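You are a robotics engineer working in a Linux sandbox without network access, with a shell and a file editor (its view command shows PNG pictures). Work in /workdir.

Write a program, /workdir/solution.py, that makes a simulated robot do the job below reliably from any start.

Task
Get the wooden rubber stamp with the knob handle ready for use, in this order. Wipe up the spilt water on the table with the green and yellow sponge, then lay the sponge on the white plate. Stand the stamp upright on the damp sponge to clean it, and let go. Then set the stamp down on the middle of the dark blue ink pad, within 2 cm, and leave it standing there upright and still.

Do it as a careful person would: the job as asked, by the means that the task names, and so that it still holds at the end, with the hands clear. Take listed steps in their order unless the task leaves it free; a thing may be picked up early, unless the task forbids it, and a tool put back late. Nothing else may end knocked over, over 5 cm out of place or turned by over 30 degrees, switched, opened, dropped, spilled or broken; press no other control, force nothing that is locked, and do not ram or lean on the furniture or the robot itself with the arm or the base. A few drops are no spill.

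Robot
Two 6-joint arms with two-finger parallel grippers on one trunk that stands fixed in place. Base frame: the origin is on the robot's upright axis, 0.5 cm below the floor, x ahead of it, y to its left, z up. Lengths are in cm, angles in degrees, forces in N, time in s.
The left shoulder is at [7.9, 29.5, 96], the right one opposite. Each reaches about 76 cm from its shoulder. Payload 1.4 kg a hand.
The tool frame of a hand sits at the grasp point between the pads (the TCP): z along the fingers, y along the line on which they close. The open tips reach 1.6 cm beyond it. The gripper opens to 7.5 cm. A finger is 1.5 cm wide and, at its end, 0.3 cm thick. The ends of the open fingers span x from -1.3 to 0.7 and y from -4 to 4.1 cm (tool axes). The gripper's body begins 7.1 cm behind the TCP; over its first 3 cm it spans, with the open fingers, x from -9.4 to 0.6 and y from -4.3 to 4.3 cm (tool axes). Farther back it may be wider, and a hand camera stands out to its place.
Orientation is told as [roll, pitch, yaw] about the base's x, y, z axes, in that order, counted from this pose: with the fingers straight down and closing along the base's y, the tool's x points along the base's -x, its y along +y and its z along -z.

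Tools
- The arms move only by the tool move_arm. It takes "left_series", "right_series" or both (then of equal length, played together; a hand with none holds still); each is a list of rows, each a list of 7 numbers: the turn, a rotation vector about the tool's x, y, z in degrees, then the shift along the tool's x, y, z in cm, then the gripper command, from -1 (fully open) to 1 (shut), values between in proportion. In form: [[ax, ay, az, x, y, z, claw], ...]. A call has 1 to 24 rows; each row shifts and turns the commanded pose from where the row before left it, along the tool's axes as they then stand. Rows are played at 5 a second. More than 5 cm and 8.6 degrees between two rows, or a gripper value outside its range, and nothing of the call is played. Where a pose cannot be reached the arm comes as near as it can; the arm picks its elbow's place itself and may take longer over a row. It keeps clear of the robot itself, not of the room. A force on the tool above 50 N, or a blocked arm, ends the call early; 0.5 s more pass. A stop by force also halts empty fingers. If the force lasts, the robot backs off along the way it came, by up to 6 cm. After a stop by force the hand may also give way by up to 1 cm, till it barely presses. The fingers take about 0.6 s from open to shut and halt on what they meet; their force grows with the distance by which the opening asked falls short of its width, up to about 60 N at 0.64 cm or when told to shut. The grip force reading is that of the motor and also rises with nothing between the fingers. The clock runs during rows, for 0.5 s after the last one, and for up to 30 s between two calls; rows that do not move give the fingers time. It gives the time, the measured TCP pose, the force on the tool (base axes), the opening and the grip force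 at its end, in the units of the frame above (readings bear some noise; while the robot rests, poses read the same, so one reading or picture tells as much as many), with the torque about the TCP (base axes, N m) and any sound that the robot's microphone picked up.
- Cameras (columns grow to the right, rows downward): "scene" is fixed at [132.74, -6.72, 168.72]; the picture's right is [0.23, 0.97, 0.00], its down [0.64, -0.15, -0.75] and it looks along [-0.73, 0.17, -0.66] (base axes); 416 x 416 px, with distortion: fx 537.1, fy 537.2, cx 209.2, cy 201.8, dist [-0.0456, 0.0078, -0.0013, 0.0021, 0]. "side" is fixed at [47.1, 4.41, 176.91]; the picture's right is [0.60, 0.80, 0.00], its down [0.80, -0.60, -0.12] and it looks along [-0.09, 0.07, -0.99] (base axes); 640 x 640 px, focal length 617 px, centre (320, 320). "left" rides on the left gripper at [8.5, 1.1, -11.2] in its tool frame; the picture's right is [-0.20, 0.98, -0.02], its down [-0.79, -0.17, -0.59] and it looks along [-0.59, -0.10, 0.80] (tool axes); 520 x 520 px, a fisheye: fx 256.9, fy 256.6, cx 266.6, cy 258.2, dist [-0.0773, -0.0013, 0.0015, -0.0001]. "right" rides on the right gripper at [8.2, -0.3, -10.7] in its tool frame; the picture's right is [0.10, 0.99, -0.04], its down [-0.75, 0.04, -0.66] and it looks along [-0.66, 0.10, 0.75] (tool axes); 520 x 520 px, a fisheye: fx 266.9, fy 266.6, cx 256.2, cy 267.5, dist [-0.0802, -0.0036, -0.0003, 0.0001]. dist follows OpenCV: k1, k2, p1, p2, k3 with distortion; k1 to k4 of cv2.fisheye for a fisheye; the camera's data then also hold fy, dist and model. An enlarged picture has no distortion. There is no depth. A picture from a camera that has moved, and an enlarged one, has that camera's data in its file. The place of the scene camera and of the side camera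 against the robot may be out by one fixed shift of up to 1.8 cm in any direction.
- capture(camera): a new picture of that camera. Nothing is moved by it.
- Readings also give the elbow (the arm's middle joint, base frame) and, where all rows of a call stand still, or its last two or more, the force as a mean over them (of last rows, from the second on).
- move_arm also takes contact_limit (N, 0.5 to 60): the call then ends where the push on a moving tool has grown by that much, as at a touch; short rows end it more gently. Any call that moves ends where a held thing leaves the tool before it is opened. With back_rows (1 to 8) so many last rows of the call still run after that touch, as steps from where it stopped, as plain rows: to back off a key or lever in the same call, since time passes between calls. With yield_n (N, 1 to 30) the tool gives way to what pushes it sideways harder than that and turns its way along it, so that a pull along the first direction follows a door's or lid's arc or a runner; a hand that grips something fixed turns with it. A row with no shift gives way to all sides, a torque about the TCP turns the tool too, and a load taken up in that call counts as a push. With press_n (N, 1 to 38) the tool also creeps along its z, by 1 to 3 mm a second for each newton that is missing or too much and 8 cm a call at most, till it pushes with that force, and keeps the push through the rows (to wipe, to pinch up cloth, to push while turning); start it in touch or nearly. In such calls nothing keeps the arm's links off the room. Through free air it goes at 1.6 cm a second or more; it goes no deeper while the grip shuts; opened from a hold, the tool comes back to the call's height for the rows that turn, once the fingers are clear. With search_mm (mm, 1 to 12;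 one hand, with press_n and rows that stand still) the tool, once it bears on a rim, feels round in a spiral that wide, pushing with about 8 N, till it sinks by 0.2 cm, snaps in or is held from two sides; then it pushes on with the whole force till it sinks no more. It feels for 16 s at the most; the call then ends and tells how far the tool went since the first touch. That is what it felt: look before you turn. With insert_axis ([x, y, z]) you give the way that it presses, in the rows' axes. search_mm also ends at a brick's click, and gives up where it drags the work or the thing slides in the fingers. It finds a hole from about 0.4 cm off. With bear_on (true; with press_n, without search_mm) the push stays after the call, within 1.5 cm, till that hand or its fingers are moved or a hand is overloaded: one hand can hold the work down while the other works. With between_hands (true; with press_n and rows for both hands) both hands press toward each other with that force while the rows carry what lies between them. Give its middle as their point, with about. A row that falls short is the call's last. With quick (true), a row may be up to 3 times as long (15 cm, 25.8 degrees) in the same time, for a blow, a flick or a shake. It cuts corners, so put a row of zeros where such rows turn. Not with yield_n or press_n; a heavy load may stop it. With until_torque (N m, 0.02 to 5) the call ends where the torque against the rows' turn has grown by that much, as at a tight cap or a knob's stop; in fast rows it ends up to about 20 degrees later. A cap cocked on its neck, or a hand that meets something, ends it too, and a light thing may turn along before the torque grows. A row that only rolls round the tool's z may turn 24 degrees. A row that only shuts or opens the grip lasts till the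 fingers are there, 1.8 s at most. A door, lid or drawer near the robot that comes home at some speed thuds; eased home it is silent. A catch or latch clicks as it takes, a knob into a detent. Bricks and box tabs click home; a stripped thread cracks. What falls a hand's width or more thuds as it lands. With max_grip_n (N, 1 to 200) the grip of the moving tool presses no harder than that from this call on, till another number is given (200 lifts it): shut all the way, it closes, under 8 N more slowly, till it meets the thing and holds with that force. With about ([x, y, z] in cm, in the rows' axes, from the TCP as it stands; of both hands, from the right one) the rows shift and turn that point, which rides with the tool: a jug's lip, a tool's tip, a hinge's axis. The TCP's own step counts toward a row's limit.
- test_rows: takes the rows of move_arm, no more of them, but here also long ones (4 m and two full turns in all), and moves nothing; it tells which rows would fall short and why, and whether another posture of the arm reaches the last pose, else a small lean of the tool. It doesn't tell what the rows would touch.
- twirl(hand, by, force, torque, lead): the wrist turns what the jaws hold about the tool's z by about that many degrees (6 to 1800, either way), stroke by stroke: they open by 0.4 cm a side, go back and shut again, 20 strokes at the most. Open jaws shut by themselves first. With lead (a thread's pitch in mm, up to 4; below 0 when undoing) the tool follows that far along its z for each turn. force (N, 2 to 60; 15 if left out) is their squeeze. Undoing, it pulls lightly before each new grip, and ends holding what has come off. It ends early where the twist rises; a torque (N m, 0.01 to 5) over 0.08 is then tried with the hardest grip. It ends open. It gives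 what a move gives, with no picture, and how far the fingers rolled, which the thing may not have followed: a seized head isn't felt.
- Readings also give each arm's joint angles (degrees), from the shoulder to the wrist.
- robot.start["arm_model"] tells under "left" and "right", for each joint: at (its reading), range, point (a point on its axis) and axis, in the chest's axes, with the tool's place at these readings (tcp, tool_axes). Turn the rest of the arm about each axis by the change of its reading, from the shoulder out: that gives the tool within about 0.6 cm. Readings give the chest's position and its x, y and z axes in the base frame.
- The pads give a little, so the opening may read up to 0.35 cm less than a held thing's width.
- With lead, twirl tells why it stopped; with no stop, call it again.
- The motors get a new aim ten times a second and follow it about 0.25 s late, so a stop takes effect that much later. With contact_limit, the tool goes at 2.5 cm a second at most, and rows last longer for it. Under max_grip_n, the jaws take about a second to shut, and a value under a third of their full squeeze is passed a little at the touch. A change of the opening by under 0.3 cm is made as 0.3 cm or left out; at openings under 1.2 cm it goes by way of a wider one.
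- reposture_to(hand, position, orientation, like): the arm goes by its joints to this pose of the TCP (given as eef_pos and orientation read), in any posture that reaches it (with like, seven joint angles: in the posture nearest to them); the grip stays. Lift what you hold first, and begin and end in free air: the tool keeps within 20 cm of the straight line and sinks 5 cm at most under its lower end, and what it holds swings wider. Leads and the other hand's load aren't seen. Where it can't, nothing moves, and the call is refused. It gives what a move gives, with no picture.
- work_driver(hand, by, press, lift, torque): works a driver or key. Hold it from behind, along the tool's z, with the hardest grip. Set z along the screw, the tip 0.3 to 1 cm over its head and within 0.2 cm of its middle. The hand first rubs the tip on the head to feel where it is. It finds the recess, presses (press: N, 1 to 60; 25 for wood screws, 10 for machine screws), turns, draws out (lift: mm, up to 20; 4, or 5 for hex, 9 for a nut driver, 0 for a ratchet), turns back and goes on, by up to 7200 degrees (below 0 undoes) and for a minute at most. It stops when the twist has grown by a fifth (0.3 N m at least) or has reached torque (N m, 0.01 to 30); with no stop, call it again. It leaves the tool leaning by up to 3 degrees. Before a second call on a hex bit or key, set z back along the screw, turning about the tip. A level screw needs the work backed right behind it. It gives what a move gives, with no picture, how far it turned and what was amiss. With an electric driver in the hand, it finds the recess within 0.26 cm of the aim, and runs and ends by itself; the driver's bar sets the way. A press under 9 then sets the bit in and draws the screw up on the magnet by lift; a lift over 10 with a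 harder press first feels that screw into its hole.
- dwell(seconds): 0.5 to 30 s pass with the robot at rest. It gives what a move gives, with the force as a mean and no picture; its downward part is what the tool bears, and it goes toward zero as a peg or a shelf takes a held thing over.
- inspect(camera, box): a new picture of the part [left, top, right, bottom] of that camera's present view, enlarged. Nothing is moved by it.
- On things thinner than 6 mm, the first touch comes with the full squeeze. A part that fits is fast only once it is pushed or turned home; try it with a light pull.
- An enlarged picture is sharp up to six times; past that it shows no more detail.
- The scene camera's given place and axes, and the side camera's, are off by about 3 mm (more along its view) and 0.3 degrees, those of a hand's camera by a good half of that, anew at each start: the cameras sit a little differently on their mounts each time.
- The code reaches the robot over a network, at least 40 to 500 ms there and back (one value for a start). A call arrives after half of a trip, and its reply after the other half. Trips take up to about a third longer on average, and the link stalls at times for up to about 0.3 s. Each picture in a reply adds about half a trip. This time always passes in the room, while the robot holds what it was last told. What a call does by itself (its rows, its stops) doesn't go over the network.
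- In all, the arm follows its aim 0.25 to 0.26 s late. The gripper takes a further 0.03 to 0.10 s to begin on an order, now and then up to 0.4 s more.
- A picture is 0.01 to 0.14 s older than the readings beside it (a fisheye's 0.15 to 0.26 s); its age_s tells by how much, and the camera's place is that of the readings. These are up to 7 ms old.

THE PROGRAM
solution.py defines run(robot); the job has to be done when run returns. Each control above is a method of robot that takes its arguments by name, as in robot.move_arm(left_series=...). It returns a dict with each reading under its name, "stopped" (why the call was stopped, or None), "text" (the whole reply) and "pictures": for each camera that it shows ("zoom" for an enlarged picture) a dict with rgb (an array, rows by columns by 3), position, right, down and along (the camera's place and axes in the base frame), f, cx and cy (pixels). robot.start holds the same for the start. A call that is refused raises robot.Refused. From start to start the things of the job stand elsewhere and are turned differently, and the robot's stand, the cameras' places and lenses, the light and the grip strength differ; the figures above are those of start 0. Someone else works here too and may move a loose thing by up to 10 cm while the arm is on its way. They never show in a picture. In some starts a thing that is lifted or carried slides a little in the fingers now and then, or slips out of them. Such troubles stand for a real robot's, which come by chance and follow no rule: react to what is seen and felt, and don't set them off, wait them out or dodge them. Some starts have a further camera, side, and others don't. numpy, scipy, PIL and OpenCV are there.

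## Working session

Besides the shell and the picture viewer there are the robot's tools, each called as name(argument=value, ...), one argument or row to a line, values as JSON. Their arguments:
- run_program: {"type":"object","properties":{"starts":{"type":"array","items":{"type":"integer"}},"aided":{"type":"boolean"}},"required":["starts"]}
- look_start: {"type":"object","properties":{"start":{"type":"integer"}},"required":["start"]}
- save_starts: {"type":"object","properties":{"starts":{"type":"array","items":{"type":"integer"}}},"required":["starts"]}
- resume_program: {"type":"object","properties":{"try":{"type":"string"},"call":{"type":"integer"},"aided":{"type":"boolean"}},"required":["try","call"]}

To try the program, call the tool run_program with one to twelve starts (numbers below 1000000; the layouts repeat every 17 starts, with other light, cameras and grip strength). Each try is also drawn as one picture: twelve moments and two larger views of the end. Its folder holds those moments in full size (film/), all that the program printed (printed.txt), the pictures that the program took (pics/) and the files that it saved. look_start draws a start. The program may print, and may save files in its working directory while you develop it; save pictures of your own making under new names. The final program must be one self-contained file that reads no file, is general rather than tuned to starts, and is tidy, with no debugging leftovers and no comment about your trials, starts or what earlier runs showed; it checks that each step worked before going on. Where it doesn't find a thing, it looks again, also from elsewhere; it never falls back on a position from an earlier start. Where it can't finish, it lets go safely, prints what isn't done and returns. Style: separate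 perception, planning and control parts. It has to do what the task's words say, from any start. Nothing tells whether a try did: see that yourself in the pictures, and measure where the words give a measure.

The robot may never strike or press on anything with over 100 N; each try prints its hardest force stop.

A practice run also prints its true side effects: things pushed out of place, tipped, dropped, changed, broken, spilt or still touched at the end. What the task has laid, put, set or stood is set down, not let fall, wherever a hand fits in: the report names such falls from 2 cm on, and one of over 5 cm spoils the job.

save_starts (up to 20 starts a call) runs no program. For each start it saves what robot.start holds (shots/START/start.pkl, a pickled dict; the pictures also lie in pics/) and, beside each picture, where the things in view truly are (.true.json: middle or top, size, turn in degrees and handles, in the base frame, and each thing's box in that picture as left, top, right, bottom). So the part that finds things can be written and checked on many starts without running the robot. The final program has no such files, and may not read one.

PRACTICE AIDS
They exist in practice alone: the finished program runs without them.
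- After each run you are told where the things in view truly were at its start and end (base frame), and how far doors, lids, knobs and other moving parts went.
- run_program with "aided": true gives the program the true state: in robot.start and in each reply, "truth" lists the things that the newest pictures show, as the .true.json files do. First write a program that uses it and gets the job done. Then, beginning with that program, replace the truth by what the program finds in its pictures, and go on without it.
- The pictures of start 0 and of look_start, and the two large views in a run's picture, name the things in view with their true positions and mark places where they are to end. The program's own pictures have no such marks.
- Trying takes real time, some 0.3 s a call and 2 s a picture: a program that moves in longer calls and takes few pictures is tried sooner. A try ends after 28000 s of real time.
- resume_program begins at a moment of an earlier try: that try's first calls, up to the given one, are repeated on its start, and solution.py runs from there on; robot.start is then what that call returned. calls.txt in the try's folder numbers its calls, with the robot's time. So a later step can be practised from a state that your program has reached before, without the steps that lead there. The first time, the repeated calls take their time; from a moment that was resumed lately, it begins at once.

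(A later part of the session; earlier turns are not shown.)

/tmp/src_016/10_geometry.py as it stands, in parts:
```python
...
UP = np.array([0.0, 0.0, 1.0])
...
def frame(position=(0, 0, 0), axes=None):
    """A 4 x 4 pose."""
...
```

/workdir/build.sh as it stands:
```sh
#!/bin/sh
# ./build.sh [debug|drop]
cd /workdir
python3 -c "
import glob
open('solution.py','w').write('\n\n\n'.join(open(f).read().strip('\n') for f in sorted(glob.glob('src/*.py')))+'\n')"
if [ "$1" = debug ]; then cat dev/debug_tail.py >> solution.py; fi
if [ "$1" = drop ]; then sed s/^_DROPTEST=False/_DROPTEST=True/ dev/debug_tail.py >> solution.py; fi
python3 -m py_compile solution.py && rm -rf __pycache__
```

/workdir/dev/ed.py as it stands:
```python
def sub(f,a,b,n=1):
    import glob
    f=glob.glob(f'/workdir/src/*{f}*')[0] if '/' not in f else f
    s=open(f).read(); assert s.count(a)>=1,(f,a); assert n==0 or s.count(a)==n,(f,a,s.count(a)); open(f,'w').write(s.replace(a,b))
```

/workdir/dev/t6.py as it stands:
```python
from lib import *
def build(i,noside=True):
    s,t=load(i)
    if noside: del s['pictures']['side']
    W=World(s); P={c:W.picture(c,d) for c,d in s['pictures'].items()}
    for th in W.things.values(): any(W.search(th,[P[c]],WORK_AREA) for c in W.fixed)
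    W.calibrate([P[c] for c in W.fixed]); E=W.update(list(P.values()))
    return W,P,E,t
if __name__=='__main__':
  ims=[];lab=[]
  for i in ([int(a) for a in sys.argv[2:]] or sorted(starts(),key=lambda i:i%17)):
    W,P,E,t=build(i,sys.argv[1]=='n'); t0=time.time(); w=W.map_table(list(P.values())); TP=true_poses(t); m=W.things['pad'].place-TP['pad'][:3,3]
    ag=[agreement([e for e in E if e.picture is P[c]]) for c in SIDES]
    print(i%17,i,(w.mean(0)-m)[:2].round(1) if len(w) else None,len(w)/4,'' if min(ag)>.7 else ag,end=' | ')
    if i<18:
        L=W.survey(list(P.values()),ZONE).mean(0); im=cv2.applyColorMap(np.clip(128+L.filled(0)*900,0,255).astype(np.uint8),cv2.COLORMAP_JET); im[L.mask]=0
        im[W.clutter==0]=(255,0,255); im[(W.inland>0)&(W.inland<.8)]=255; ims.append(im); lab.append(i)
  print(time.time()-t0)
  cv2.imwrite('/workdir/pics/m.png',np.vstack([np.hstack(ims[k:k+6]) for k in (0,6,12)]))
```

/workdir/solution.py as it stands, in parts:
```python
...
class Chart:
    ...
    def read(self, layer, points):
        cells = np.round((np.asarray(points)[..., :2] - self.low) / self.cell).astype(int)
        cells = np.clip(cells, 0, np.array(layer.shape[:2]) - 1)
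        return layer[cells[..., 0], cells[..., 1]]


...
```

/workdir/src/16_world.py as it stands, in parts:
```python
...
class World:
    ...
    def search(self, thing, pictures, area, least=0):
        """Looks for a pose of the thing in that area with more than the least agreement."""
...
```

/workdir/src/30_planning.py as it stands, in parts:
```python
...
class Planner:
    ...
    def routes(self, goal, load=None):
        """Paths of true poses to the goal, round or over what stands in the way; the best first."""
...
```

View /workdir/pics/m.png

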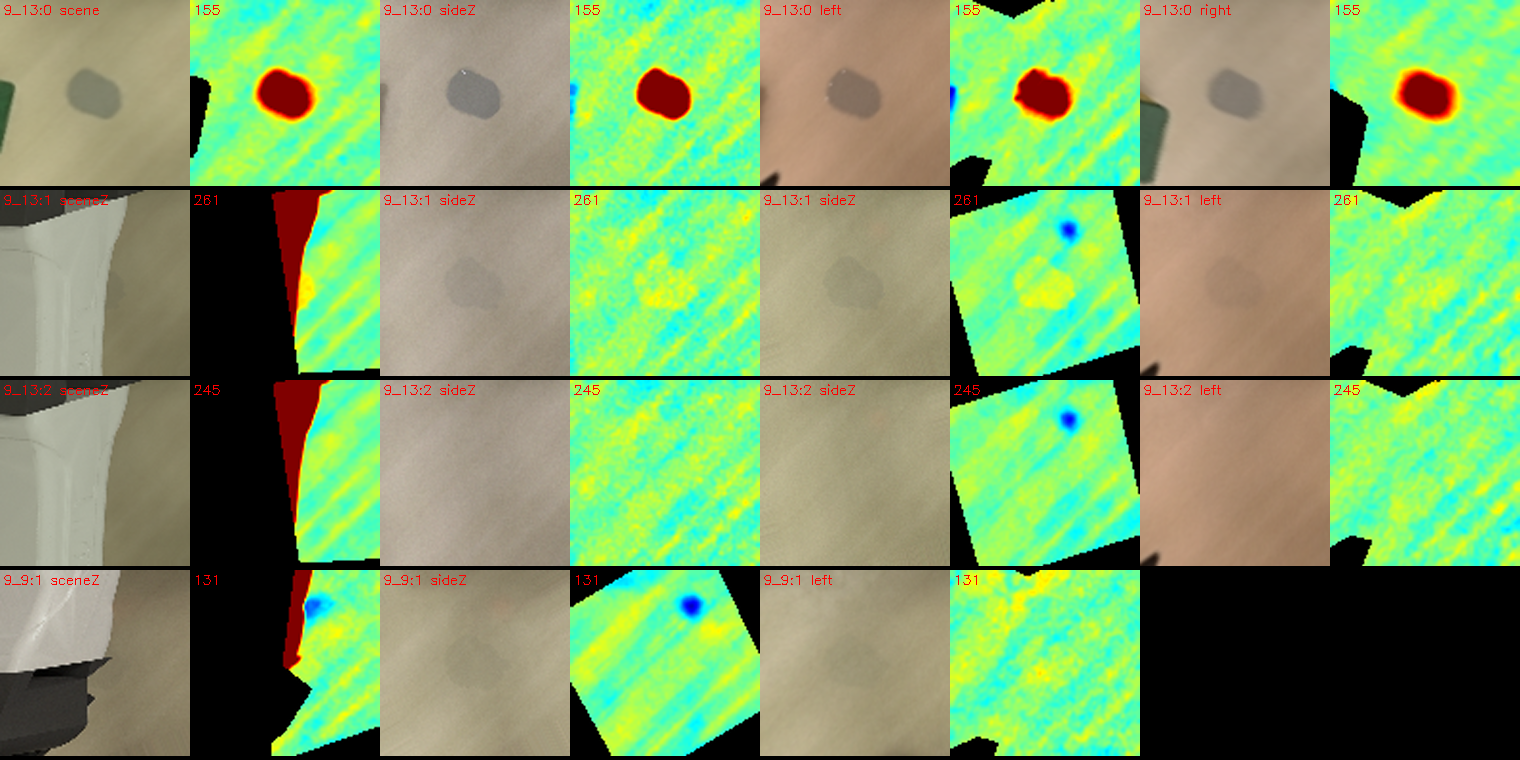

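```bash
cd /workdir && cat > dev/t32.py <<'EOF'
import re,glob,sys,numpy as np
rows=[]
for f in sorted(glob.glob(f'/workdir/runs/{sys.argv[1]}*/debug.txt')):
    cur=None
    for l in open(f):
        m=re.match(r'(\d+) t\d+ (\w) (\S+) n\d+ p\[(.*?)\] e\[(.*?)\] T(\d+) F\[(.*?)\] o(\S+)',l)
        if 'look' in l and cur and 'sta*' in l: cur['s']+=' z'+re.search(r'sta\*.*? z(\S+) tilt (\d+)',l).expand(r'\1t\2')
        if not m: continue
        st=m[3]; p=np.array(m[4].split(),float); e=np.array(m[5].split(),float); o=float(m[8])
        if st.endswith('take>grip') and o<3.5: cur=dict(s=f"{f.split('/')[3][4:]} {m[2]} T{m[6]} g{e[2]:.1f}",m=0); rows.append(cur)
        elif cur and 'let_go' in st: cur=None
        elif cur:
            k='L' if 'lift' in st else 'T' if 'travel' in st else 'c' if 'creep' in st else 'w' if 'lower' in st else 'm'
            cur['s']+=f' {k}{e[2]:.1f}'+(f'({p[2]-cur["p"][2]:.1f})' if k in 'cwm' else ''); cur['p']=p
            if k=='m': cur['m']=e[2]
rows.sort(key=lambda r:r['m']); print(len(rows),np.percentile([r['m'] for r in rows],[0,5,25,50,75,100]))
for r in rows[:9]+rows[len(rows)//2:][:3]+rows[-3:]: print(r['s'])
EOF
python3 dev/t32.py '01[037]'
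```

```text
76 [-1.06   -0.63   -0.125   0.15    0.3125  0.8   ]
start221 l T54 g0.3 L-1.2 z2.2t2 T0.2 z6.4t1 m-1.1(-2.5) c-1.7(-0.1) c-2.1(0.2) c-2.0(0.5) w-1.1(0.2) w-0.6(-0.4) w-0.2(-0.3) w-0.0(-0.2) w0.2(-0.1) w0.4(-0.0) z3.8t2
start105 l T57 g0.4 L-0.8 z2.6t0 T0.2 T0.2 z6.0t2 m-1.0(-2.1) c-1.6(0.0) c-1.9(0.2) c-1.7(0.5) w-0.8(0.1) w-0.5(-0.5) w0.1(0.0) w0.5(-0.1) w0.7(-0.3) w0.9(-0.1) w1.2(-0.0) z3.8t1
start211 l T56 g-0.2 L-1.9 z5.4t1 T-1.9 T-1.6 z2.4t3 m-0.8(-0.7) c-0.9(0.2) w-0.6(-0.2) w-0.6(-0.5) w-0.3(0.0) w0.1(0.0) w0.4(0.0) z1.5t10
start206 l T19 g0.7 L-1.1 z2.1t4 T-0.9 z1.4t4 m-0.8(-1.1) c-0.9(0.1) c-1.0(0.1) w-0.2(0.1) w0.2(-0.2) w0.3(-0.3) w0.6(-0.0) z-0.0t3
start137 l T40 g0.1 L-1.0 z2.4t2 T0.2 T0.6 z4.8t1 m-0.6(-2.8) w-0.1(-0.2) w-0.0(-0.3) w0.3(0.0) w0.5(-0.0) z1.3t7
start108 r T39 g0.3 L-1.2 z5.9t3 T-0.0 z3.8t2 m-0.6(-1.8) c-0.6(0.2) w-0.2(-0.5) w0.1(-0.0) w0.3(-0.1) z1.5t2
start137 r T22 g-0.0 L-1.0 z6.2t1 T-0.8 z1.6t3 m-0.6(-1.1) c-0.8(-0.0) w-0.3(-0.2) w0.1(-0.1) w0.3(-0.1) z0.3t1
start116 r T35 g-0.7 L-1.8 z1.7t2 T-0.8 z5.5t3 m-0.4(-1.2) w-0.0(-0.4) w0.3(-0.1) w0.4(-0.3) w0.6(-0.0) z3.7t1
start115 r T63 g0.6 L-2.5 L-2.3 z2.6t3 T-1.7 z4.7t2 m-0.4(-0.3) c-0.1(0.3) w0.4(-0.4) w0.2(-0.8) w0.5(-0.0) z3.6t3
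start103 r T31 g0.8 L-1.4 z5.5t5 T-0.5 z2.0t0 m0.2(-0.7) c0.2(-0.5) w0.4(-0.5) w0.5(-0.3) w0.8(0.0) z0.1t1
start104 l T19 g0.8 L-0.9 z2.4t2 T-0.4 z1.8t3 m0.2(-0.6) c0.2(-0.5) w0.3(-0.6) w0.5(-0.2) w0.8(-0.0) z0.0t1
start113 r T36 g0.2 L-1.4 z5.8t2 T-0.0 z3.7t1 m0.2(-1.0) c0.3(-0.4) w0.5(-0.7) w0.6(-0.2) w0.9(0.0) z1.5t0
start103 l T39 g0.5 L-1.0 z2.2t3 T0.5 z4.9t1 m0.7(-1.6) c0.6(-1.0) w1.1(-0.3) w1.1(-0.5) w1.4(0.0) z1.1t4
start104 l T66 g0.7 L-2.5 L-2.5 z6.1t2 T0.4 z4.8t1 m0.8(-1.5) c0.7(-1.2) w0.8(-0.7) w1.0(-0.1) w1.3(-0.0) z1.6t3
start237 l T47 g0.5 L-0.9 z2.4t3 T-0.0 T0.2 z6.3t0 m0.8(-0.5) c0.3(-1.5) c0.1(0.1) w0.5(-0.2) w0.6(-0.2) w0.7(-0.2) w1.0(0.0) z3.7t1
```

```bash
cd /workdir/dev && python3 - <<'EOF'
from ed import sub
sub('control','''        for path in self.planner.routes(goal, self.load):
''','''        sag = np.clip(-self.lag - 1, 0, 1) if self.load else 0
        for route in self.planner.routes(goal, self.load):
            path = frame(sag * UP) @ route
''')
EOF
cd .. && ./build.sh debug && awk 'length>100{print FILENAME":"FNR": "$0}' src/*.py; cd dev; export OMP_NUM_THREADS=1; (python3 sim.py plain 1 0 1 2 3 4 5 6 7 8 > /tmp/a.txt & python3 sim.py plain 1 9 10 11 12 13 14 15 16 > /tmp/b.txt; wait); cat /tmp/a.txt /tmp/b.txt | sed 's/ .*| room/ room/'; python3 -c "print([(s,s%17) for s in (227,307,309,311,312,314,317,318,320,313,321,310)])"
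```

```text
0 room 1.2 spare 4 top 5 calls 61 cpu 9 | ok
1 room 1.0 spare 5 top 5 calls 65 cpu 9 | ok
2 room 0.8 spare 4 top 5 calls 78 cpu 11 | ok
3 room 1.4 spare 9 top 5 calls 65 cpu 9 | ok
4 room 0.8 spare 9 top 5 calls 93 cpu 12 | ok
5 room 1.3 spare 9 top 5 calls 64 cpu 9 | ok
6 room 1.2 spare 6 top 5 calls 78 cpu 10 | ok
7 room 0.3 spare 5 top 5 calls 79 cpu 11 | ok
8 room 1.2 spare 11 top 5 calls 77 cpu 11 | ok
9 room 1.3 spare 3 top 5 calls 65 cpu 9 | ok
10 room 1.1 spare 4 top 5 calls 64 cpu 9 | ok
11 room 1.2 spare 3 top 5 calls 77 cpu 10 | ok
12 room 1.3 spare 6 top 5 calls 65 cpu 9 | ok
13 room 1.2 spare 5 top 5 calls 63 cpu 9 | ok
14 room 1.1 spare 7 top 5 calls 62 cpu 9 | ok
15 room 1.1 spare 9 top 5 calls 92 cpu 11 | ok
16 room 0.9 spare 9 top 5 calls 61 cpu 8 | ok
[(227, 6), (307, 1), (309, 3), (311, 5), (312, 6), (314, 8), (317, 11), (318, 12), (320, 14), (313, 7), (321, 15), (310, 4)]
```

run_program(
  starts=[227,307,309,311,312,314,317,318,320,313,321,310],
)

```text
start 227: the program ran to its end; ended at 383 s after 246 calls; force stops 0; side effects: none; picture: runs/018_start227/film.png
truly, at the start (base frame, cm): sponge middle [32.7, 8.0, 78.4]; side plate middle [47.8, -23.7, 77.8], turned -91.0 degrees; rubber stamp middle [45.9, 21.9, 80.7], turned 23.0 degrees; ink pad middle [59.7, -0.1, 77.5], turned -129.0 degrees; air conditioner remote turbo button middle [66.1, 36.2, 79.3], slid to -0.0 (shut 0.0, open 0.2); air conditioner remote middle [65.2, 34.6, 78.0], turned -69.0 degrees; air conditioner remote eco button middle [69.4, 35.0, 79.3], slid to -0.0 (shut 0.0, open 0.2); air conditioner remote cooler button middle [68.5, 37.1, 79.3], slid to -0.0 (shut 0.0, open 0.2); loan scanner middle [42.3, 50.9, 94.0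], turned -49.0 degrees; loan scanner return button middle [53.3, 55.3, 82.5], slid to -0.0 (shut 0.0, open 0.3); air conditioner remote warmer button middle [71.8, 35.9, 79.3], slid to -0.0 (shut 0.0, open 0.2); television remote middle [63.2, 46.0, 78.0], turned -49.0 degrees; air conditioner remote power button middle [70.9, 38.1, 79.3], slid to -0.0 (shut 0.0, open 0.2)
truly, at the end (base frame, cm): sponge middle [47.2, -24.5, 79.0]; side plate middle [47.9, -23.6, 77.8], turned -90.0 degrees; rubber stamp middle [60.4, 0.2, 82.1], turned 130.0 degrees; ink pad middle [59.9, 0.0, 77.5], turned -130.0 degrees; loan scanner middle [42.3, 50.9, 94.0], turned -49.0 degrees; loan scanner return button middle [53.3, 55.3, 82.5], slid to -0.0 (shut 0.0, open 0.3); loan scanner lend button middle [48.1, 61.3, 82.5], slid to -0.0 (shut 0.0, open 0.3)
truly, parts that move: air conditioner remote turbo button slides from 0 (shut) to 2 (open) mm: -0 at the start, -0 to -0 on the way, -0 at the end; air conditioner remote eco button slides from 0 (shut) to 2 (open) mm: -0 at the start, -0 to -0 on the way, -0 at the end; air conditioner remote cooler button slides from 0 (shut) to 2 (open) mm: -0 at the start, -0 to -0 on the way, -0 at the end; loan scanner return button slides from 0 (shut) to 3 (open) mm: -0 at the start, -0 to -0 on the way, -0 at the end; air conditioner remote warmer button slides from 0 (shut) to 2 (open) mm: -0 at the start, -0 to -0 on the way, -0 at the end; air conditioner remote power button slides from 0 (shut) to 2 (open) mm: -0 at the start, -0 to -0 on the way, -0 at the end; loan scanner lend button slides from 0 (shut) to 3 (open) mm: -0 at the start, -0 to -0 on the way, -0 at the end; pedestal bindery drawer slides from 0 (shut) to 380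 (open) mm: 0 at the start, 0 to 0 on the way, 0 at the end
NOSIDE 1 | Trying again: the stamp has slipped | Done

start 307: the program ran to its end; ended at 310 s after 267 calls; force stops 0; side effects: none; picture: runs/018_start307/film.png
truly, at the start (base frame, cm): sponge middle [35.5, 0.1, 77.0]; side plate middle [57.6, -19.7, 76.3], turned -49.0 degrees; rubber stamp middle [42.5, 26.2, 79.3], turned 31.0 degrees; ink pad middle [66.9, 22.6, 76.0], turned 18.0 degrees
truly, at the end (base frame, cm): sponge middle [57.4, -19.9, 77.6]; side plate middle [57.6, -19.7, 76.3], turned -49.0 degrees; rubber stamp middle [67.1, 22.5, 80.7], turned 60.0 degrees; ink pad middle [66.9, 22.6, 76.0], turned 18.0 degrees
truly, parts that move: television remote three button slides from 0 (shut) to 2 (open) mm: -0 at the start, -0 to -0 on the way, -0 at the end; television remote back button slides from 0 (shut) to 2 (open) mm: -0 at the start, -0 to -0 on the way, -0 at the end; television remote two button slides from 0 (shut) to 2 (open) mm: -0 at the start, -0 to -0 on the way, -0 at the end; television remote one button slides from 0 (shut) to 2 (open) mm: -0 at the start, -0 to -0 on the way, -0 at the end; pedestal pen drawer slides from 0 (shut) to 380 (open) mm: 0 at the start, 0 to 0 on the way, 0 at the end; television remote mute button slides from 0 (shut) to 2 (open) mm: -0 at the start, -0 to -0 on the way, -0 at the end; loan scanner return button slides from 0 (shut) to 3 (open) mm: -0 at the start, -0 to -0 on the way, -0 at the end; television remote softer button slides from 0 (shut) to 2 (open) mm: -0 at the start, -0 to -0 on the way, -0 at the end
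NOSIDE 0 | Done

start 309: the program ran to its end; ended at 230 s after 171 calls; force stops 0; side effects: none; picture: runs/018_start309/film.png
truly, at the start (base frame, cm): sponge middle [37.7, 0.9, 78.0]; side plate middle [57.6, -13.3, 77.3], turned 8.0 degrees; rubber stamp middle [49.8, 28.7, 80.3], turned 63.0 degrees; ink pad middle [62.6, 11.8, 77.1], turned -86.0 degrees; pedestal pen drawer middle [43.7, 32.2, 55.1], slid to 3.67 (shut 0.0, open 38.0)
truly, at the end (base frame, cm): sponge middle [57.6, -13.3, 78.6]; side plate middle [57.6, -13.3, 77.3], turned 8.0 degrees; rubber stamp middle [62.6, 11.9, 81.7], turned 50.0 degrees; ink pad middle [62.6, 11.8, 77.1], turned -86.0 degrees
truly, parts that move: pedestal pen drawer slides from 0 (shut) to 380 (open) mm: 36.7 at the start, 36.7 to 36.7 on the way, 36.7 at the end; television remote three button slides from 0 (shut) to 2 (open) mm: -0 at the start, -0 to -0 on the way, -0 at the end; television remote back button slides from 0 (shut) to 2 (open) mm: -0 at the start, -0 to -0 on the way, -0 at the end; television remote one button slides from 0 (shut) to 2 (open) mm: -0 at the start, -0 to -0 on the way, -0 at the end; television remote two button slides from 0 (shut) to 2 (open) mm: -0 at the start, -0 to -0 on the way, -0 at the end; air conditioner remote turbo button slides from 0 (shut) to 2 (open) mm: -0 at the start, -0 to -0 on the way, -0 at the end; loan scanner return button slides from 0 (shut) to 3 (open) mm: -0 at the start, -0 to -0 on the way, -0 at the end; television remote softer button slides from 0 (shut) to 2 (open) mm: -0 at the start, -0 to -0 on the way, -0 at the end
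NOSIDE 1 | Done

start 311: the program ran to its end; ended at 238 s after 165 calls; force stops 0; side effects: none; picture: runs/018_start311/film.png
truly, at the start (base frame, cm): sponge middle [31.7, 4.3, 77.1]; side plate middle [58.3, -12.7, 76.5], turned 172.0 degrees; rubber stamp middle [56.3, 27.3, 79.4], turned 43.0 degrees; ink pad middle [57.5, 19.1, 76.2], turned 35.0 degrees
truly, at the end (base frame, cm): sponge middle [58.4, -12.7, 77.7]; side plate middle [58.3, -12.7, 76.5], turned 172.0 degrees; rubber stamp middle [57.9, 19.2, 80.8], turned 40.0 degrees; ink pad middle [57.5, 19.1, 76.2], turned 35.0 degrees
truly, parts that move: television remote back button slides from 0 (shut) to 2 (open) mm: -0 at the start, -0 to -0 on the way, -0 at the end; television remote three button slides from 0 (shut) to 2 (open) mm: -0 at the start, -0 to -0 on the way, -0 at the end; television remote two button slides from 0 (shut) to 2 (open) mm: -0 at the start, -0 to -0 on the way, -0 at the end; television remote one button slides from 0 (shut) to 2 (open) mm: -0 at the start, -0 to -0 on the way, -0 at the end; loan scanner return button slides from 0 (shut) to 3 (open) mm: -0 at the start, -0 to -0 on the way, -0 at the end; television remote softer button slides from 0 (shut) to 2 (open) mm: -0 at the start, -0 to -0 on the way, -0 at the end; television remote mute button slides from 0 (shut) to 2 (open) mm: -0 at the start, -0 to -0 on the way, -0 at the end; label printer print button slides from 0 (shut) to 3 (open) mm: -0 at the start, -0 to -0 on the way, -0 at the end
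NOSIDE 1 | Done

start 312: the program ran to its end; ended at 234 s after 265 calls; force stops 0; side effects: none; picture: runs/018_start312/film.png
truly, at the start (base frame, cm): sponge middle [32.7, 8.0, 78.4]; side plate middle [47.8, -23.7, 77.8], turned -91.0 degrees; rubber stamp middle [45.9, 21.9, 80.7], turned 23.0 degrees; ink pad middle [59.7, -0.2, 77.5], turned -129.0 degrees; loan scanner middle [42.3, 50.9, 94.0], turned -49.0 degrees; air conditioner remote middle [65.2, 34.6, 78.0], turned -69.0 degrees; loan scanner return button middle [53.3, 55.3, 82.5], slid to -0.0 (shut 0.0, open 0.3)
truly, at the end (base frame, cm): sponge middle [47.5, -23.9, 79.0]; side plate middle [47.8, -23.7, 77.8], turned -91.0 degrees; rubber stamp middle [60.1, 0.1, 82.1], turned 0.0 degrees; ink pad middle [59.8, -0.1, 77.5], turned -129.0 degrees; loan scanner middle [42.3, 50.9, 94.0], turned -49.0 degrees; loan scanner return button middle [53.3, 55.3, 82.5], slid to -0.0 (shut 0.0, open 0.3); loan scanner lend button middle [48.1, 61.3, 82.5], slid to -0.0 (shut 0.0, open 0.3)
truly, parts that move: loan scanner return button slides from 0 (shut) to 3 (open) mm: -0 at the start, -0 to -0 on the way, -0 at the end; loan scanner lend button slides from 0 (shut) to 3 (open) mm: -0 at the start, -0 to -0 on the way, -0 at the end; air conditioner remote turbo button slides from 0 (shut) to 2 (open) mm: -0 at the start, -0 to -0 on the way, -0 at the end; television remote back button slides from 0 (shut) to 2 (open) mm: -0 at the start, -0 to -0 on the way, -0 at the end; television remote three button slides from 0 (shut) to 2 (open) mm: -0 at the start, -0 to -0 on the way, -0 at the end; television remote one button slides from 0 (shut) to 2 (open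) mm: -0 at the start, -0 to -0 on the way, -0 at the end; television remote two button slides from 0 (shut) to 2 (open) mm: -0 at the start, -0 to -0 on the way, -0 at the end; pedestal bindery drawer slides from 0 (shut) to 380 (open) mm: 0 at the start, 0 to 0 on the way, 0 at the end
NOSIDE 0 | Done

start 314: the program ran to its end; ended at 185 s after 163 calls; force stops 0; side effects: none; picture: runs/018_start314/film.png
truly, at the start (base frame, cm): sponge middle [32.3, 0.6, 78.5]; side plate middle [47.0, -13.9, 77.8], turned -129.0 degrees; rubber stamp middle [50.3, 24.4, 80.8], turned 57.0 degrees; ink pad middle [57.0, 5.8, 77.5], turned 120.0 degrees
truly, at the end (base frame, cm): sponge middle [46.9, -14.1, 79.1]; side plate middle [47.0, -13.9, 77.8], turned -129.0 degrees; rubber stamp middle [57.2, 6.0, 82.2], turned 40.0 degrees; ink pad middle [57.1, 5.9, 77.5], turned 120.0 degrees
truly, parts that move: television remote back button slides from 0 (shut) to 2 (open) mm: -0 at the start, -0 to -0 on the way, -0 at the end; television remote three button slides from 0 (shut) to 2 (open) mm: -0 at the start, -0 to -0 on the way, -0 at the end; television remote two button slides from 0 (shut) to 2 (open) mm: -0 at the start, -0 to -0 on the way, -0 at the end; television remote one button slides from 0 (shut) to 2 (open) mm: -0 at the start, -0 to -0 on the way, -0 at the end; loan scanner return button slides from 0 (shut) to 3 (open) mm: -0 at the start, -0 to -0 on the way, -0 at the end; television remote mute button slides from 0 (shut) to 2 (open) mm: -0 at the start, -0 to -0 on the way, -0 at the end; television remote softer button slides from 0 (shut) to 2 (open) mm: -0 at the start, -0 to -0 on the way, -0 at the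 end; pedestal pen drawer slides from 0 (shut) to 380 (open) mm: 45.1 at the start, 45.1 to 45.1 on the way, 45.1 at the end
NOSIDE 1 | Done

start 317: the program ran to its end; ended at 227 s after 267 calls; force stops 0; side effects: none; picture: runs/018_start317/film.png
truly, at the start (base frame, cm): sponge middle [33.4, -1.1, 77.5]; side plate middle [56.3, -18.9, 76.8], turned 143.0 degrees; rubber stamp middle [47.1, 15.1, 79.8], turned 28.0 degrees; ink pad middle [52.3, 7.8, 76.6], turned -74.0 degrees
truly, at the end (base frame, cm): sponge middle [56.3, -18.9, 78.1]; side plate middle [56.3, -18.9, 76.8], turned 143.0 degrees; rubber stamp middle [52.5, 8.0, 81.2], turned 10.0 degrees; ink pad middle [52.4, 7.8, 76.6], turned -74.0 degrees; loan scanner middle [40.0, 54.2, 93.1], turned -47.0 degrees; loan scanner return button middle [50.9, 58.9, 81.6], slid to -0.0 (shut 0.0, open 0.3); loan scanner lend button middle [45.5, 64.7, 81.6], slid to -0.0 (shut 0.0, open 0.3)
truly, parts that move: loan scanner return button slides from 0 (shut) to 3 (open) mm: -0 at the start, -0 to -0 on the way, -0 at the end; loan scanner lend button slides from 0 (shut) to 3 (open) mm: -0 at the start, -0 to -0 on the way, -0 at the end; pedestal bindery drawer slides from 0 (shut) to 380 (open) mm: 66.5 at the start, 66.5 to 66.5 on the way, 66.5 at the end; television remote three button slides from 0 (shut) to 2 (open) mm: -0 at the start, -0 to -0 on the way, -0 at the end; air conditioner remote turbo button slides from 0 (shut) to 2 (open) mm: -0 at the start, -0 to -0 on the way, -0 at the end; air conditioner remote eco button slides from 0 (shut) to 2 (open) mm: -0 at the start, -0 to -0 on the way, -0 at the end; air conditioner remote cooler button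 slides from 0 (shut) to 2 (open) mm: -0 at the start, -0 to -0 on the way, -0 at the end; television remote back button slides from 0 (shut) to 2 (open) mm: -0 at the start, -0 to -0 on the way, -0 at the end
NOSIDE 0 | Done

start 318: the program ran to its end; ended at 181 s after 219 calls; force stops 0; side effects: none; picture: runs/018_start318/film.png
truly, at the start (base frame, cm): sponge middle [27.4, 7.8, 78.3]; side plate middle [57.5, -11.9, 77.6], turned -133.0 degrees; rubber stamp middle [42.5, 28.1, 80.6], turned 50.0 degrees; ink pad middle [55.6, 30.2, 77.4], turned 32.0 degrees
truly, at the end (base frame, cm): sponge middle [57.4, -11.9, 78.9]; side plate middle [57.5, -11.9, 77.6], turned -133.0 degrees; rubber stamp middle [56.1, 30.5, 82.0], turned 50.0 degrees; ink pad middle [55.7, 30.2, 77.4], turned 32.0 degrees
truly, parts that move: pedestal pen drawer slides from 0 (shut) to 380 (open) mm: 65.8 at the start, 65.8 to 65.8 on the way, 65.8 at the end; television remote back button slides from 0 (shut) to 2 (open) mm: -0 at the start, -0 to -0 on the way, -0 at the end; television remote three button slides from 0 (shut) to 2 (open) mm: -0 at the start, -0 to -0 on the way, -0 at the end; loan scanner return button slides from 0 (shut) to 3 (open) mm: -0 at the start, -0 to -0 on the way, -0 at the end; loan scanner lend button slides from 0 (shut) to 3 (open) mm: -0 at the start, -0 to -0 on the way, -0 at the end; television remote two button slides from 0 (shut) to 2 (open) mm: -0 at the start, -0 to -0 on the way, -0 at the end; television remote one button slides from 0 (shut) to 2 (open) mm: -0 at the start, -0 to -0 on the way, -0 at the end; label printer lid turns from 0 (shut) to 100 (open) degrees: -0 at the start, -0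 to -0 on the way, -0 at the end
NOSIDE 0 | Done

start 320: the program ran to its end; ended at 236 s after 170 calls; force stops 0; side effects: none; picture: runs/018_start320/film.png
truly, at the start (base frame, cm): sponge middle [43.6, -1.9, 77.9]; side plate middle [52.9, -17.2, 77.2], turned 41.0 degrees; rubber stamp middle [50.7, 6.4, 80.2], turned 28.0 degrees; ink pad middle [54.4, 15.4, 77.0], turned -44.0 degrees; television remote back button middle [61.2, 49.2, 78.8], slid to -0.0 (shut 0.0, open 0.2); television remote three button middle [59.6, 50.8, 78.8], slid to -0.0 (shut 0.0, open 0.2)
truly, at the end (base frame, cm): sponge middle [53.1, -17.2, 78.5]; side plate middle [53.0, -17.2, 77.2], turned 41.0 degrees; rubber stamp middle [54.9, 15.4, 81.6], turned 22.0 degrees; ink pad middle [54.5, 15.4, 77.0], turned -44.0 degrees; loan scanner middle [41.9, 56.3, 93.5], turned -45.0 degrees
truly, parts that move: television remote back button slides from 0 (shut) to 2 (open) mm: -0 at the start, -0 to -0 on the way, -0 at the end; television remote three button slides from 0 (shut) to 2 (open) mm: -0 at the start, -0 to -0 on the way, -0 at the end; loan scanner return button slides from 0 (shut) to 3 (open) mm: -0 at the start, -0 to -0 on the way, -0 at the end; loan scanner lend button slides from 0 (shut) to 3 (open) mm: -0 at the start, -0 to -0 on the way, -0 at the end; pedestal pen drawer slides from 0 (shut) to 380 (open) mm: 36.3 at the start, 36.3 to 36.3 on the way, 36.3 at the end; label printer print button slides from 0 (shut) to 3 (open) mm: -0 at the start, -0 to -0 on the way, -0 at the end; label printer lid turns from 0 (shut) to 100 (open) degrees: -0 at the start, -0 to -0 on the way, -0 at the end; air conditioner remote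 eco button slides from 0 (shut) to 2 (open) mm: -0 at the start, -0 to -0 on the way, -0 at the end
NOSIDE 1 | Done

start 313: the program ran to its end; ended at 267 s after 221 calls; force stops 0; side effects: none; picture: runs/018_start313/film.png
truly, at the start (base frame, cm): sponge middle [31.6, -8.0, 78.5]; side plate middle [46.3, -20.6, 77.9], turned -6.0 degrees; rubber stamp middle [29.8, 9.1, 80.8], turned 27.0 degrees; ink pad middle [52.2, 16.6, 77.6], turned 121.0 degrees
truly, at the end (base frame, cm): sponge middle [46.3, -20.6, 79.1]; side plate middle [46.5, -20.6, 77.9], turned -6.0 degrees; rubber stamp middle [52.8, 16.5, 82.2], turned 9.0 degrees; ink pad middle [52.3, 16.6, 77.6], turned 121.0 degrees; loan scanner middle [45.1, 51.8, 94.1], turned -51.0 degrees; loan scanner return button middle [56.3, 55.7, 82.6], slid to -0.0 (shut 0.0, open 0.3); loan scanner lend button middle [51.3, 61.9, 82.6], slid to -0.0 (shut 0.0, open 0.3)
truly, parts that move: loan scanner return button slides from 0 (shut) to 3 (open) mm: -0 at the start, -0 to -0 on the way, -0 at the end; loan scanner lend button slides from 0 (shut) to 3 (open) mm: -0 at the start, -0 to -0 on the way, -0 at the end; pedestal pen drawer slides from 0 (shut) to 380 (open) mm: 41.9 at the start, 41.9 to 41.9 on the way, 41.9 at the end; label printer print button slides from 0 (shut) to 3 (open) mm: -0 at the start, -0 to -0 on the way, -0 at the end; pedestal bindery drawer slides from 0 (shut) to 380 (open) mm: 0 at the start, 0 to 0 on the way, 0 at the end; label printer lid turns from 0 (shut) to 100 (open) degrees: -0 at the start, -0 to -0 on the way, -0 at the end; air conditioner remote turbo button slides from 0 (shut) to 2 (open) mm: -0 at the start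, -0 to -0 on the way, -0 at the end; television remote back button slides from 0 (shut) to 2 (open) mm: -0 at the start, -0 to -0 on the way, -0 at the end
NOSIDE 1 | Done

start 321: the program ran to its end; ended at 263 s after 241 calls; force stops 0; side effects: none; picture: runs/018_start321/film.png
truly, at the start (base frame, cm): sponge middle [54.9, 8.7, 76.8]; side plate middle [21.9, -6.8, 76.1], turned 20.0 degrees; rubber stamp middle [69.5, -9.0, 79.1], turned -23.0 degrees; ink pad middle [47.0, -17.4, 75.9], turned 115.0 degrees; pencil middle [47.3, -39.6, 75.5], turned -132.0 degrees; pencil middle [43.0, -42.8, 75.5], turned -131.0 degrees; bookplate card middle [25.5, -47.4, 75.2], turned -128.0 degrees
truly, at the end (base frame, cm): sponge middle [21.8, -6.8, 77.4]; side plate middle [21.9, -6.8, 76.1], turned 20.0 degrees; rubber stamp middle [47.1, -17.4, 80.5], turned 10.0 degrees; ink pad middle [47.0, -17.4, 75.9], turned 115.0 degrees; bookplate card middle [25.5, -47.4, 75.2], turned -128.0 degrees; library book middle [-1.9, -46.1, 76.4], turned -38.0 degrees; staple strip middle [21.7, -57.8, 75.5], turned -128.0 degrees; pencil middle [43.0, -42.8, 75.5], turned -131.0 degrees; staple strip middle [20.4, -59.6, 75.5], turned -128.0 degrees; pencil middle [47.3, -39.6, 75.5], turned -132.0 degrees; pencil middle [43.9, -51.5, 75.5], turned -137.0 degrees; cockled book middle [11.9, -67.9, 76.6], turned -126.0 degrees
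truly, parts that move: television remote back button slides from 0 (shut) to 2 (open) mm: -0 at the start, -0 to -0 on the way, -0 at the end; air conditioner remote turbo button slides from 0 (shut) to 2 (open) mm: -0 at the start, -0 to -0 on the way, -0 at the end; television remote three button slides from 0 (shut) to 2 (open) mm: -0 at the start, -0 to -0 on the way, -0 at the end; label printer print button slides from 0 (shut) to 3 (open) mm: -0 at the start, -0 to -0 on the way, -0 at the end; air conditioner remote eco button slides from 0 (shut) to 2 (open) mm: -0 at the start, -0 to -0 on the way, -0 at the end; air conditioner remote cooler button slides from 0 (shut) to 2 (open) mm: -0 at the start, -0 to -0 on the way, -0 at the end; air conditioner remote warmer button slides from 0 (shut) to 2 (open) mm: -0 at the start, -0 to -0 on the way, -0 at the end; air conditioner remote power button slides from 0 (shut) to 2 (open) mm: -0 at the start, -0 to -0 on the way, -0 at the end
NOSIDE 1 | Done

start 310: the program ran to its end; ended at 276 s after 319 calls; force stops 0; side effects: none; picture: runs/018_start310/film.png
truly, at the start (base frame, cm): sponge middle [45.7, 16.4, 76.7]; side plate middle [60.7, -15.4, 76.1], turned -128.0 degrees; rubber stamp middle [56.0, 31.1, 79.1], turned 25.0 degrees; ink pad middle [67.5, 3.6, 75.8], turned -58.0 degrees
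truly, at the end (base frame, cm): sponge middle [60.9, -15.3, 77.4]; side plate middle [60.7, -15.4, 76.1], turned -128.0 degrees; rubber stamp middle [67.4, 3.9, 80.5], turned -18.0 degrees; ink pad middle [67.5, 3.6, 75.8], turned -58.0 degrees
truly, parts that move: pedestal pen drawer slides from 0 (shut) to 380 (open) mm: 0 at the start, 0 to 0 on the way, 0 at the end; television remote back button slides from 0 (shut) to 2 (open) mm: -0 at the start, -0 to -0 on the way, -0 at the end; television remote three button slides from 0 (shut) to 2 (open) mm: -0 at the start, -0 to -0 on the way, -0 at the end; label printer print button slides from 0 (shut) to 3 (open) mm: -0 at the start, -0 to -0 on the way, -0 at the end; television remote two button slides from 0 (shut) to 2 (open) mm: -0 at the start, -0 to -0 on the way, -0 at the end; television remote one button slides from 0 (shut) to 2 (open) mm: -0 at the start, -0 to -0 on the way, -0 at the end; air conditioner remote turbo button slides from 0 (shut) to 2 (open) mm: -0 at the start, -0 to -0 on the way, -0 at the end; television remote mute button slides from 0 (shut) to 2 (open) mm: -0 at the start, -0 to -0 on the way, -0 at the end
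NOSIDE 0 | Done
```

```bash
cd /workdir && python3 dev/scan.py 018 | cut -c1-300; grep -B14 -A8 "has slipped" runs/018_start227/debug.txt | sed 's/_spy_sd>//;s/_spy_take>//;s/><genexpr>//' | cut -c1-190
```

```text
018_start227 1 lookcpu 22 stops 3 +l W0/1.00 - +r - +r - +r - spoMOVED1.1@191 staMOVED7.5@191 statilt62@191 +r sta*tilt60@214 -
018_start307 0 lookcpu 23 stops 0 +r W0/1.00 - +r - +r - +l -
018_start309 1 lookcpu 15 stops 1 +r W0/1.00 - +l - +l -
018_start310 0 lookcpu 25 stops 1 +l W0/1.00 - +r - +l - +r - +r -
018_start311 1 lookcpu 12 stops 1 +r W0/1.00 - +l - +l -
018_start312 0 lookcpu 23 stops 1 +l W0/1.00 - +r - +r - +r -
018_start313 1 lookcpu 28 stops 2 +l W0/1.00 - +r - +r - +l -
018_start314 1 lookcpu 10 stops 1 +r W0/1.00 - +l - +r -
018_start317 0 lookcpu 23 stops 1 +l W0/1.00 - +r - +r - +r -
018_start318 0 lookcpu 17 stops 1 +r W0/1.00 - +l - +l -
018_start320 1 lookcpu 13 stops 0 +r W0/1.00 - +r - +l -
018_start321 1 lookcpu 22 stops 0 +l W0/1.00 - +r - +r - +r - +r -
161 t242 r set_down>park>travel n12 p[ 21.22 -32.35  99.88] e[-0.05  0.15 -0.22] T24 F[0.6, 0.7, -2.2] o7.47 g0.1 
   look 165: pla 0.92 | pad 0.87 | spo 0.82 | sta 0.88 cpu 0.6
167 t249 r take>travel n12 p[ 45.9  -24.28  93.2 ] e[-0.38  0.06 -0.26] T46 F[-1.6, -1.0, -0.3] o7.47 g0.1 
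   look 170: pla 0.97 | pad 0.84 | spo 0.91 | sta 0.92 cpu 0.4
171 t254 r take>move n6 p[ 47.34 -23.95  90.32] e[0.14 0.04 0.57] T46 F[0.0, -0.7, 1.6] o7.47 g0.0 
   look 174: pla 0.96 | pad 0.81 | spo 0.92 | sta 0.92 cpu 0.4
175 t258 r take>creep n3 p[ 47.29 -23.84  89.62] e[0.07 0.11 0.68] T46 F[-0.3, -2.0, 2.1] o7.47 g0.1 
176 t259 r take>creep n2 p[ 47.3  -23.87  89.22] e[0.03 0.15 0.51] T45 F[-2.3, -0.7, 1.0] o7.47 g0.1 
177 t261 r take>creep n4 p[ 47.78 -23.89  87.82] e[0.05 0.1  0.35] T45 F[-2.1, 0.1, 2.2] o7.47 g0.0 
178 t263 r take>creep n4 p[ 48.16 -23.8   86.89] e[0.14 0.14 0.45] T46 F[-2.7, -1.0, 2.8] o7.47 g0.0 
179 t265 r take>grip n6 p[ 48.13 -23.81  86.78] e[0.11 0.13 0.34] T46 F[-1.38, -0.55, 1.31] o2.82 g52.1 
180 t267 r take>lift>raise_aim n5 p[ 47.56 -23.95  89.29] e[-0.46 -0.01 -1.01] T46 F[-0.2, 0.1, -3.3] o2.82 g51.3 
   look 183: pla 0.94 | pad 0.81 | spo 0.92 | sta* 0.93 [ 46.3 -23.5  86.4] z6.1 tilt 3/ cpu 0.4
185 t273 r set_down>carry>travel n18 p[ 53.95 -16.27  87.65] e[ -5.8  -16.25   0.54] T46 F[0.8, 0.3, -0.5] o0.0 g37.1 stopped in row 8 (right hand): the held thing left the tool; the command
Trying again: the stamp has slipped
187 t278 r recover>let_go>grip n6 p[ 53.95 -16.27  87.64] e[ 0.    0.   -0.01] T45 F[0.16, 0.02, -0.08] o7.5 g0.1 
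188 t281 r recover>let_go>move n8 p[ 52.04 -16.83  93.31] e[-0.04 -0.06 -1.02] T45 F[-0.9, 0.5, -2.2] o7.5 g0.1 
   look 191: pla 0.91 | pad 0.88 | spo 0.70 [ 46.1 -24.1  78.5] z0.6 tilt 0/ | sta 0.91 [ 50.5 -21.8  80.4] z0.7 tilt 62/ cpu 6.9
193 t294 r find>clear>park>travel n15 p[ 21.54 -32.46  99.91] e[ 0.19 -0.   -0.14] T24 F[0.6, 1.2, -1.3] o7.5 g0.1 
195 t306 r take>travel n19 p[ 51.55 -24.91  90.53] e[ 0.01 -0.23 -0.01] T21 F[-9.5, 0.4, -0.5] o7.5 g0.0 
   look 198: pla 0.93 | pad 0.91 | spo 0.86 | sta 0.93 cpu 0.4
199 t310 r take>move n6 p[ 51.29 -23.72  87.01] e[ 0.27 -0.01  0.49] T20 F[2.3, -0.9, 1.8] o7.5 g0.0 
   look 202: pla 0.85 | pad 0.91 | spo 0.82 | sta 0.93 cpu 0.4
```

View /workdir/runs/018_start227/film.png

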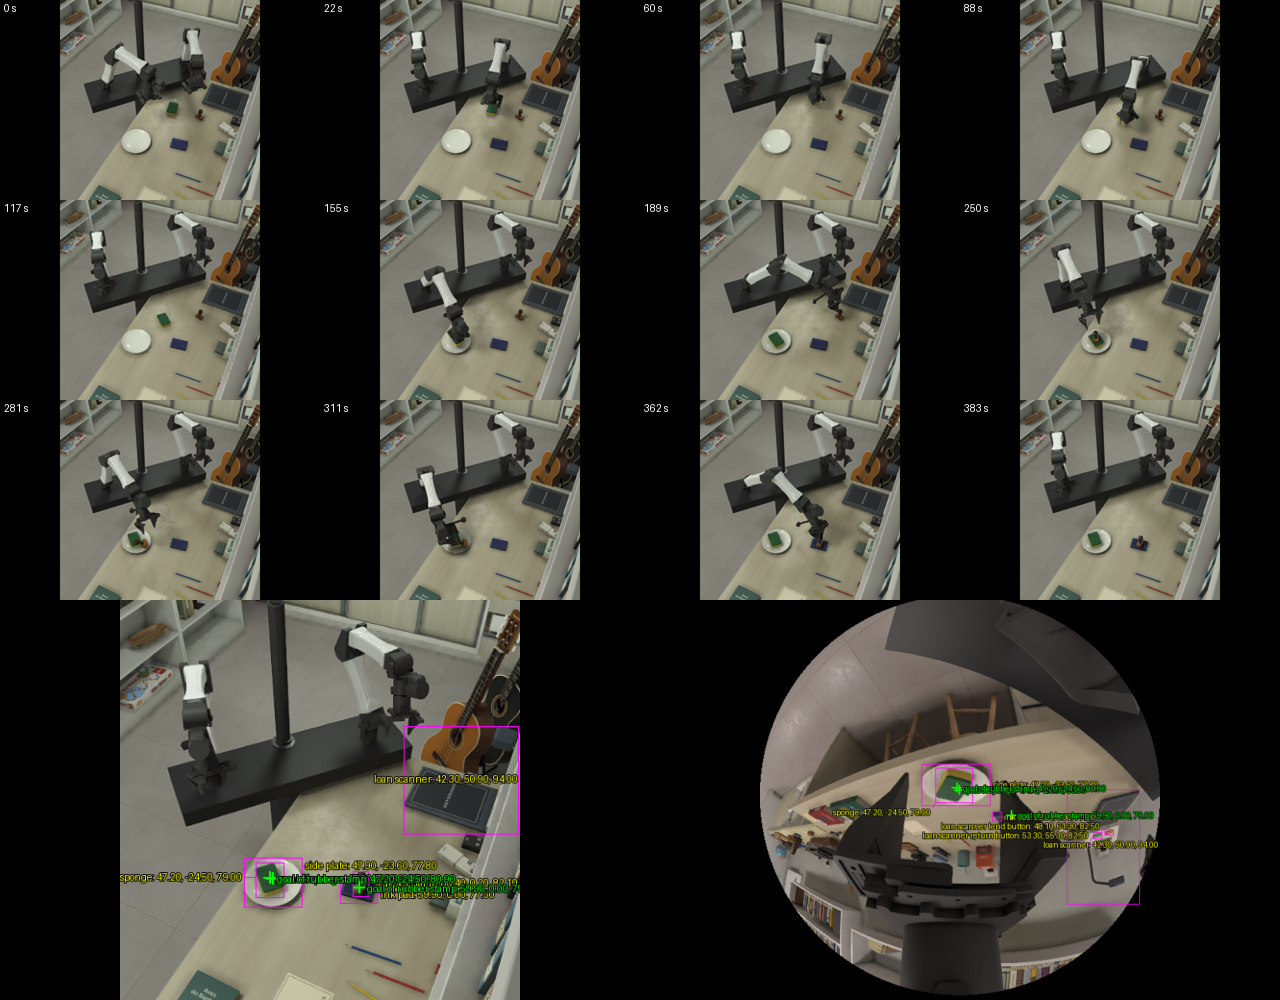

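```bash
cd /workdir && cat build.sh && ./build.sh && wc -l solution.py && tail -60 solution.py && python -c "import ast;ast.parse(open('solution.py').read());print('ok')"
```

```text
#!/bin/sh
# ./build.sh [debug|drop]
cd /workdir
python3 -c "
import glob
open('solution.py','w').write('\n\n\n'.join(open(f).read().strip('\n') for f in sorted(glob.glob('src/*.py')))+'\n')"
if [ "$1" = debug ]; then cat dev/debug_tail.py >> solution.py; fi
if [ "$1" = drop ]; then sed s/^_DROPTEST=False/_DROPTEST=True/ dev/debug_tail.py >> solution.py; fi
python3 -m py_compile solution.py && rm -rf __pycache__
1922 solution.py
        return self.table_is_dry()

    def make_room(self):
        """Sets the stamp aside, if it is what keeps the sponge from the water."""
        if np.linalg.norm(self.stamp.place - self.water.mean(0)) > 20:
            raise Mishap("no hand can get the sponge to the water")
        self.find(self.stamp)
        self.put_aside(self.take(self.stamp, None))

    def table_is_dry(self):
        """Looks for water that is left. A small mark that outlasts a wipe of its own is a stain."""
        shown = np.zeros(len(self.puddle), bool)
        for pictures in self.views(self.puddle):
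            left, in_view = self.world.water_left(pictures, self.puddle)
            shown |= in_view
            unchanged = self.water is not self.puddle and len(left) > len(self.water) / 2
            if len(left) * DROP_SIZE ** 2 > (STAIN_AREA if unchanged else DRY_AREA):
                self.water = left
                return False
            if shown.mean() > 0.95:
                break
        if shown.mean() < 0.5:
            raise Trouble("I can't see whether the table is dry")
        return True

    def bring(self, thing, support):
        """Takes the thing a stop farther, unless it is seen resting on the support by itself."""
        self.find(thing, support)
        if thing.parent is None and thing.rests_on(support.top, LEEWAY[support.name]):
            return True
        self.set_down(self.take(thing, support), support)
        return False

    def check(self):
        """Sees that everything still holds a moment later, with the hands clear."""
        self.robot.dwell(seconds=1)
        self.look(self.hands, self.stamp.centre)
        return self.bring(self.sponge, self.plate) and self.bring(self.stamp, self.pad)


def run(robot):
    """Does the job step by step; where a step fails, lets go safely and tells what is left."""
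    job = Job(robot)
    steps = {
        "measure the table": job.take_bearings,
        "find the things and the water": job.survey,
        "wipe up the water": job.wipe,
        "lay the sponge on the plate": lambda: job.bring(job.sponge, job.plate),
        "stand the stamp on the sponge": lambda: job.bring(job.stamp, job.sponge),
        "stand the stamp on the ink pad": lambda: job.bring(job.stamp, job.pad),
        "check the result": job.check,
    }
    for index, step in enumerate(steps.values()):
        try:
            job.persist(step)
        except (Trouble, robot.Refused) as trouble:
            job.give_up()
            print(f"Stopped: {trouble}. Not done: {', '.join(list(steps)[index:])}.")
            return
    print("Done: the table is dry, the sponge is on the plate and the stamp stands on the ink pad.")
ok
```

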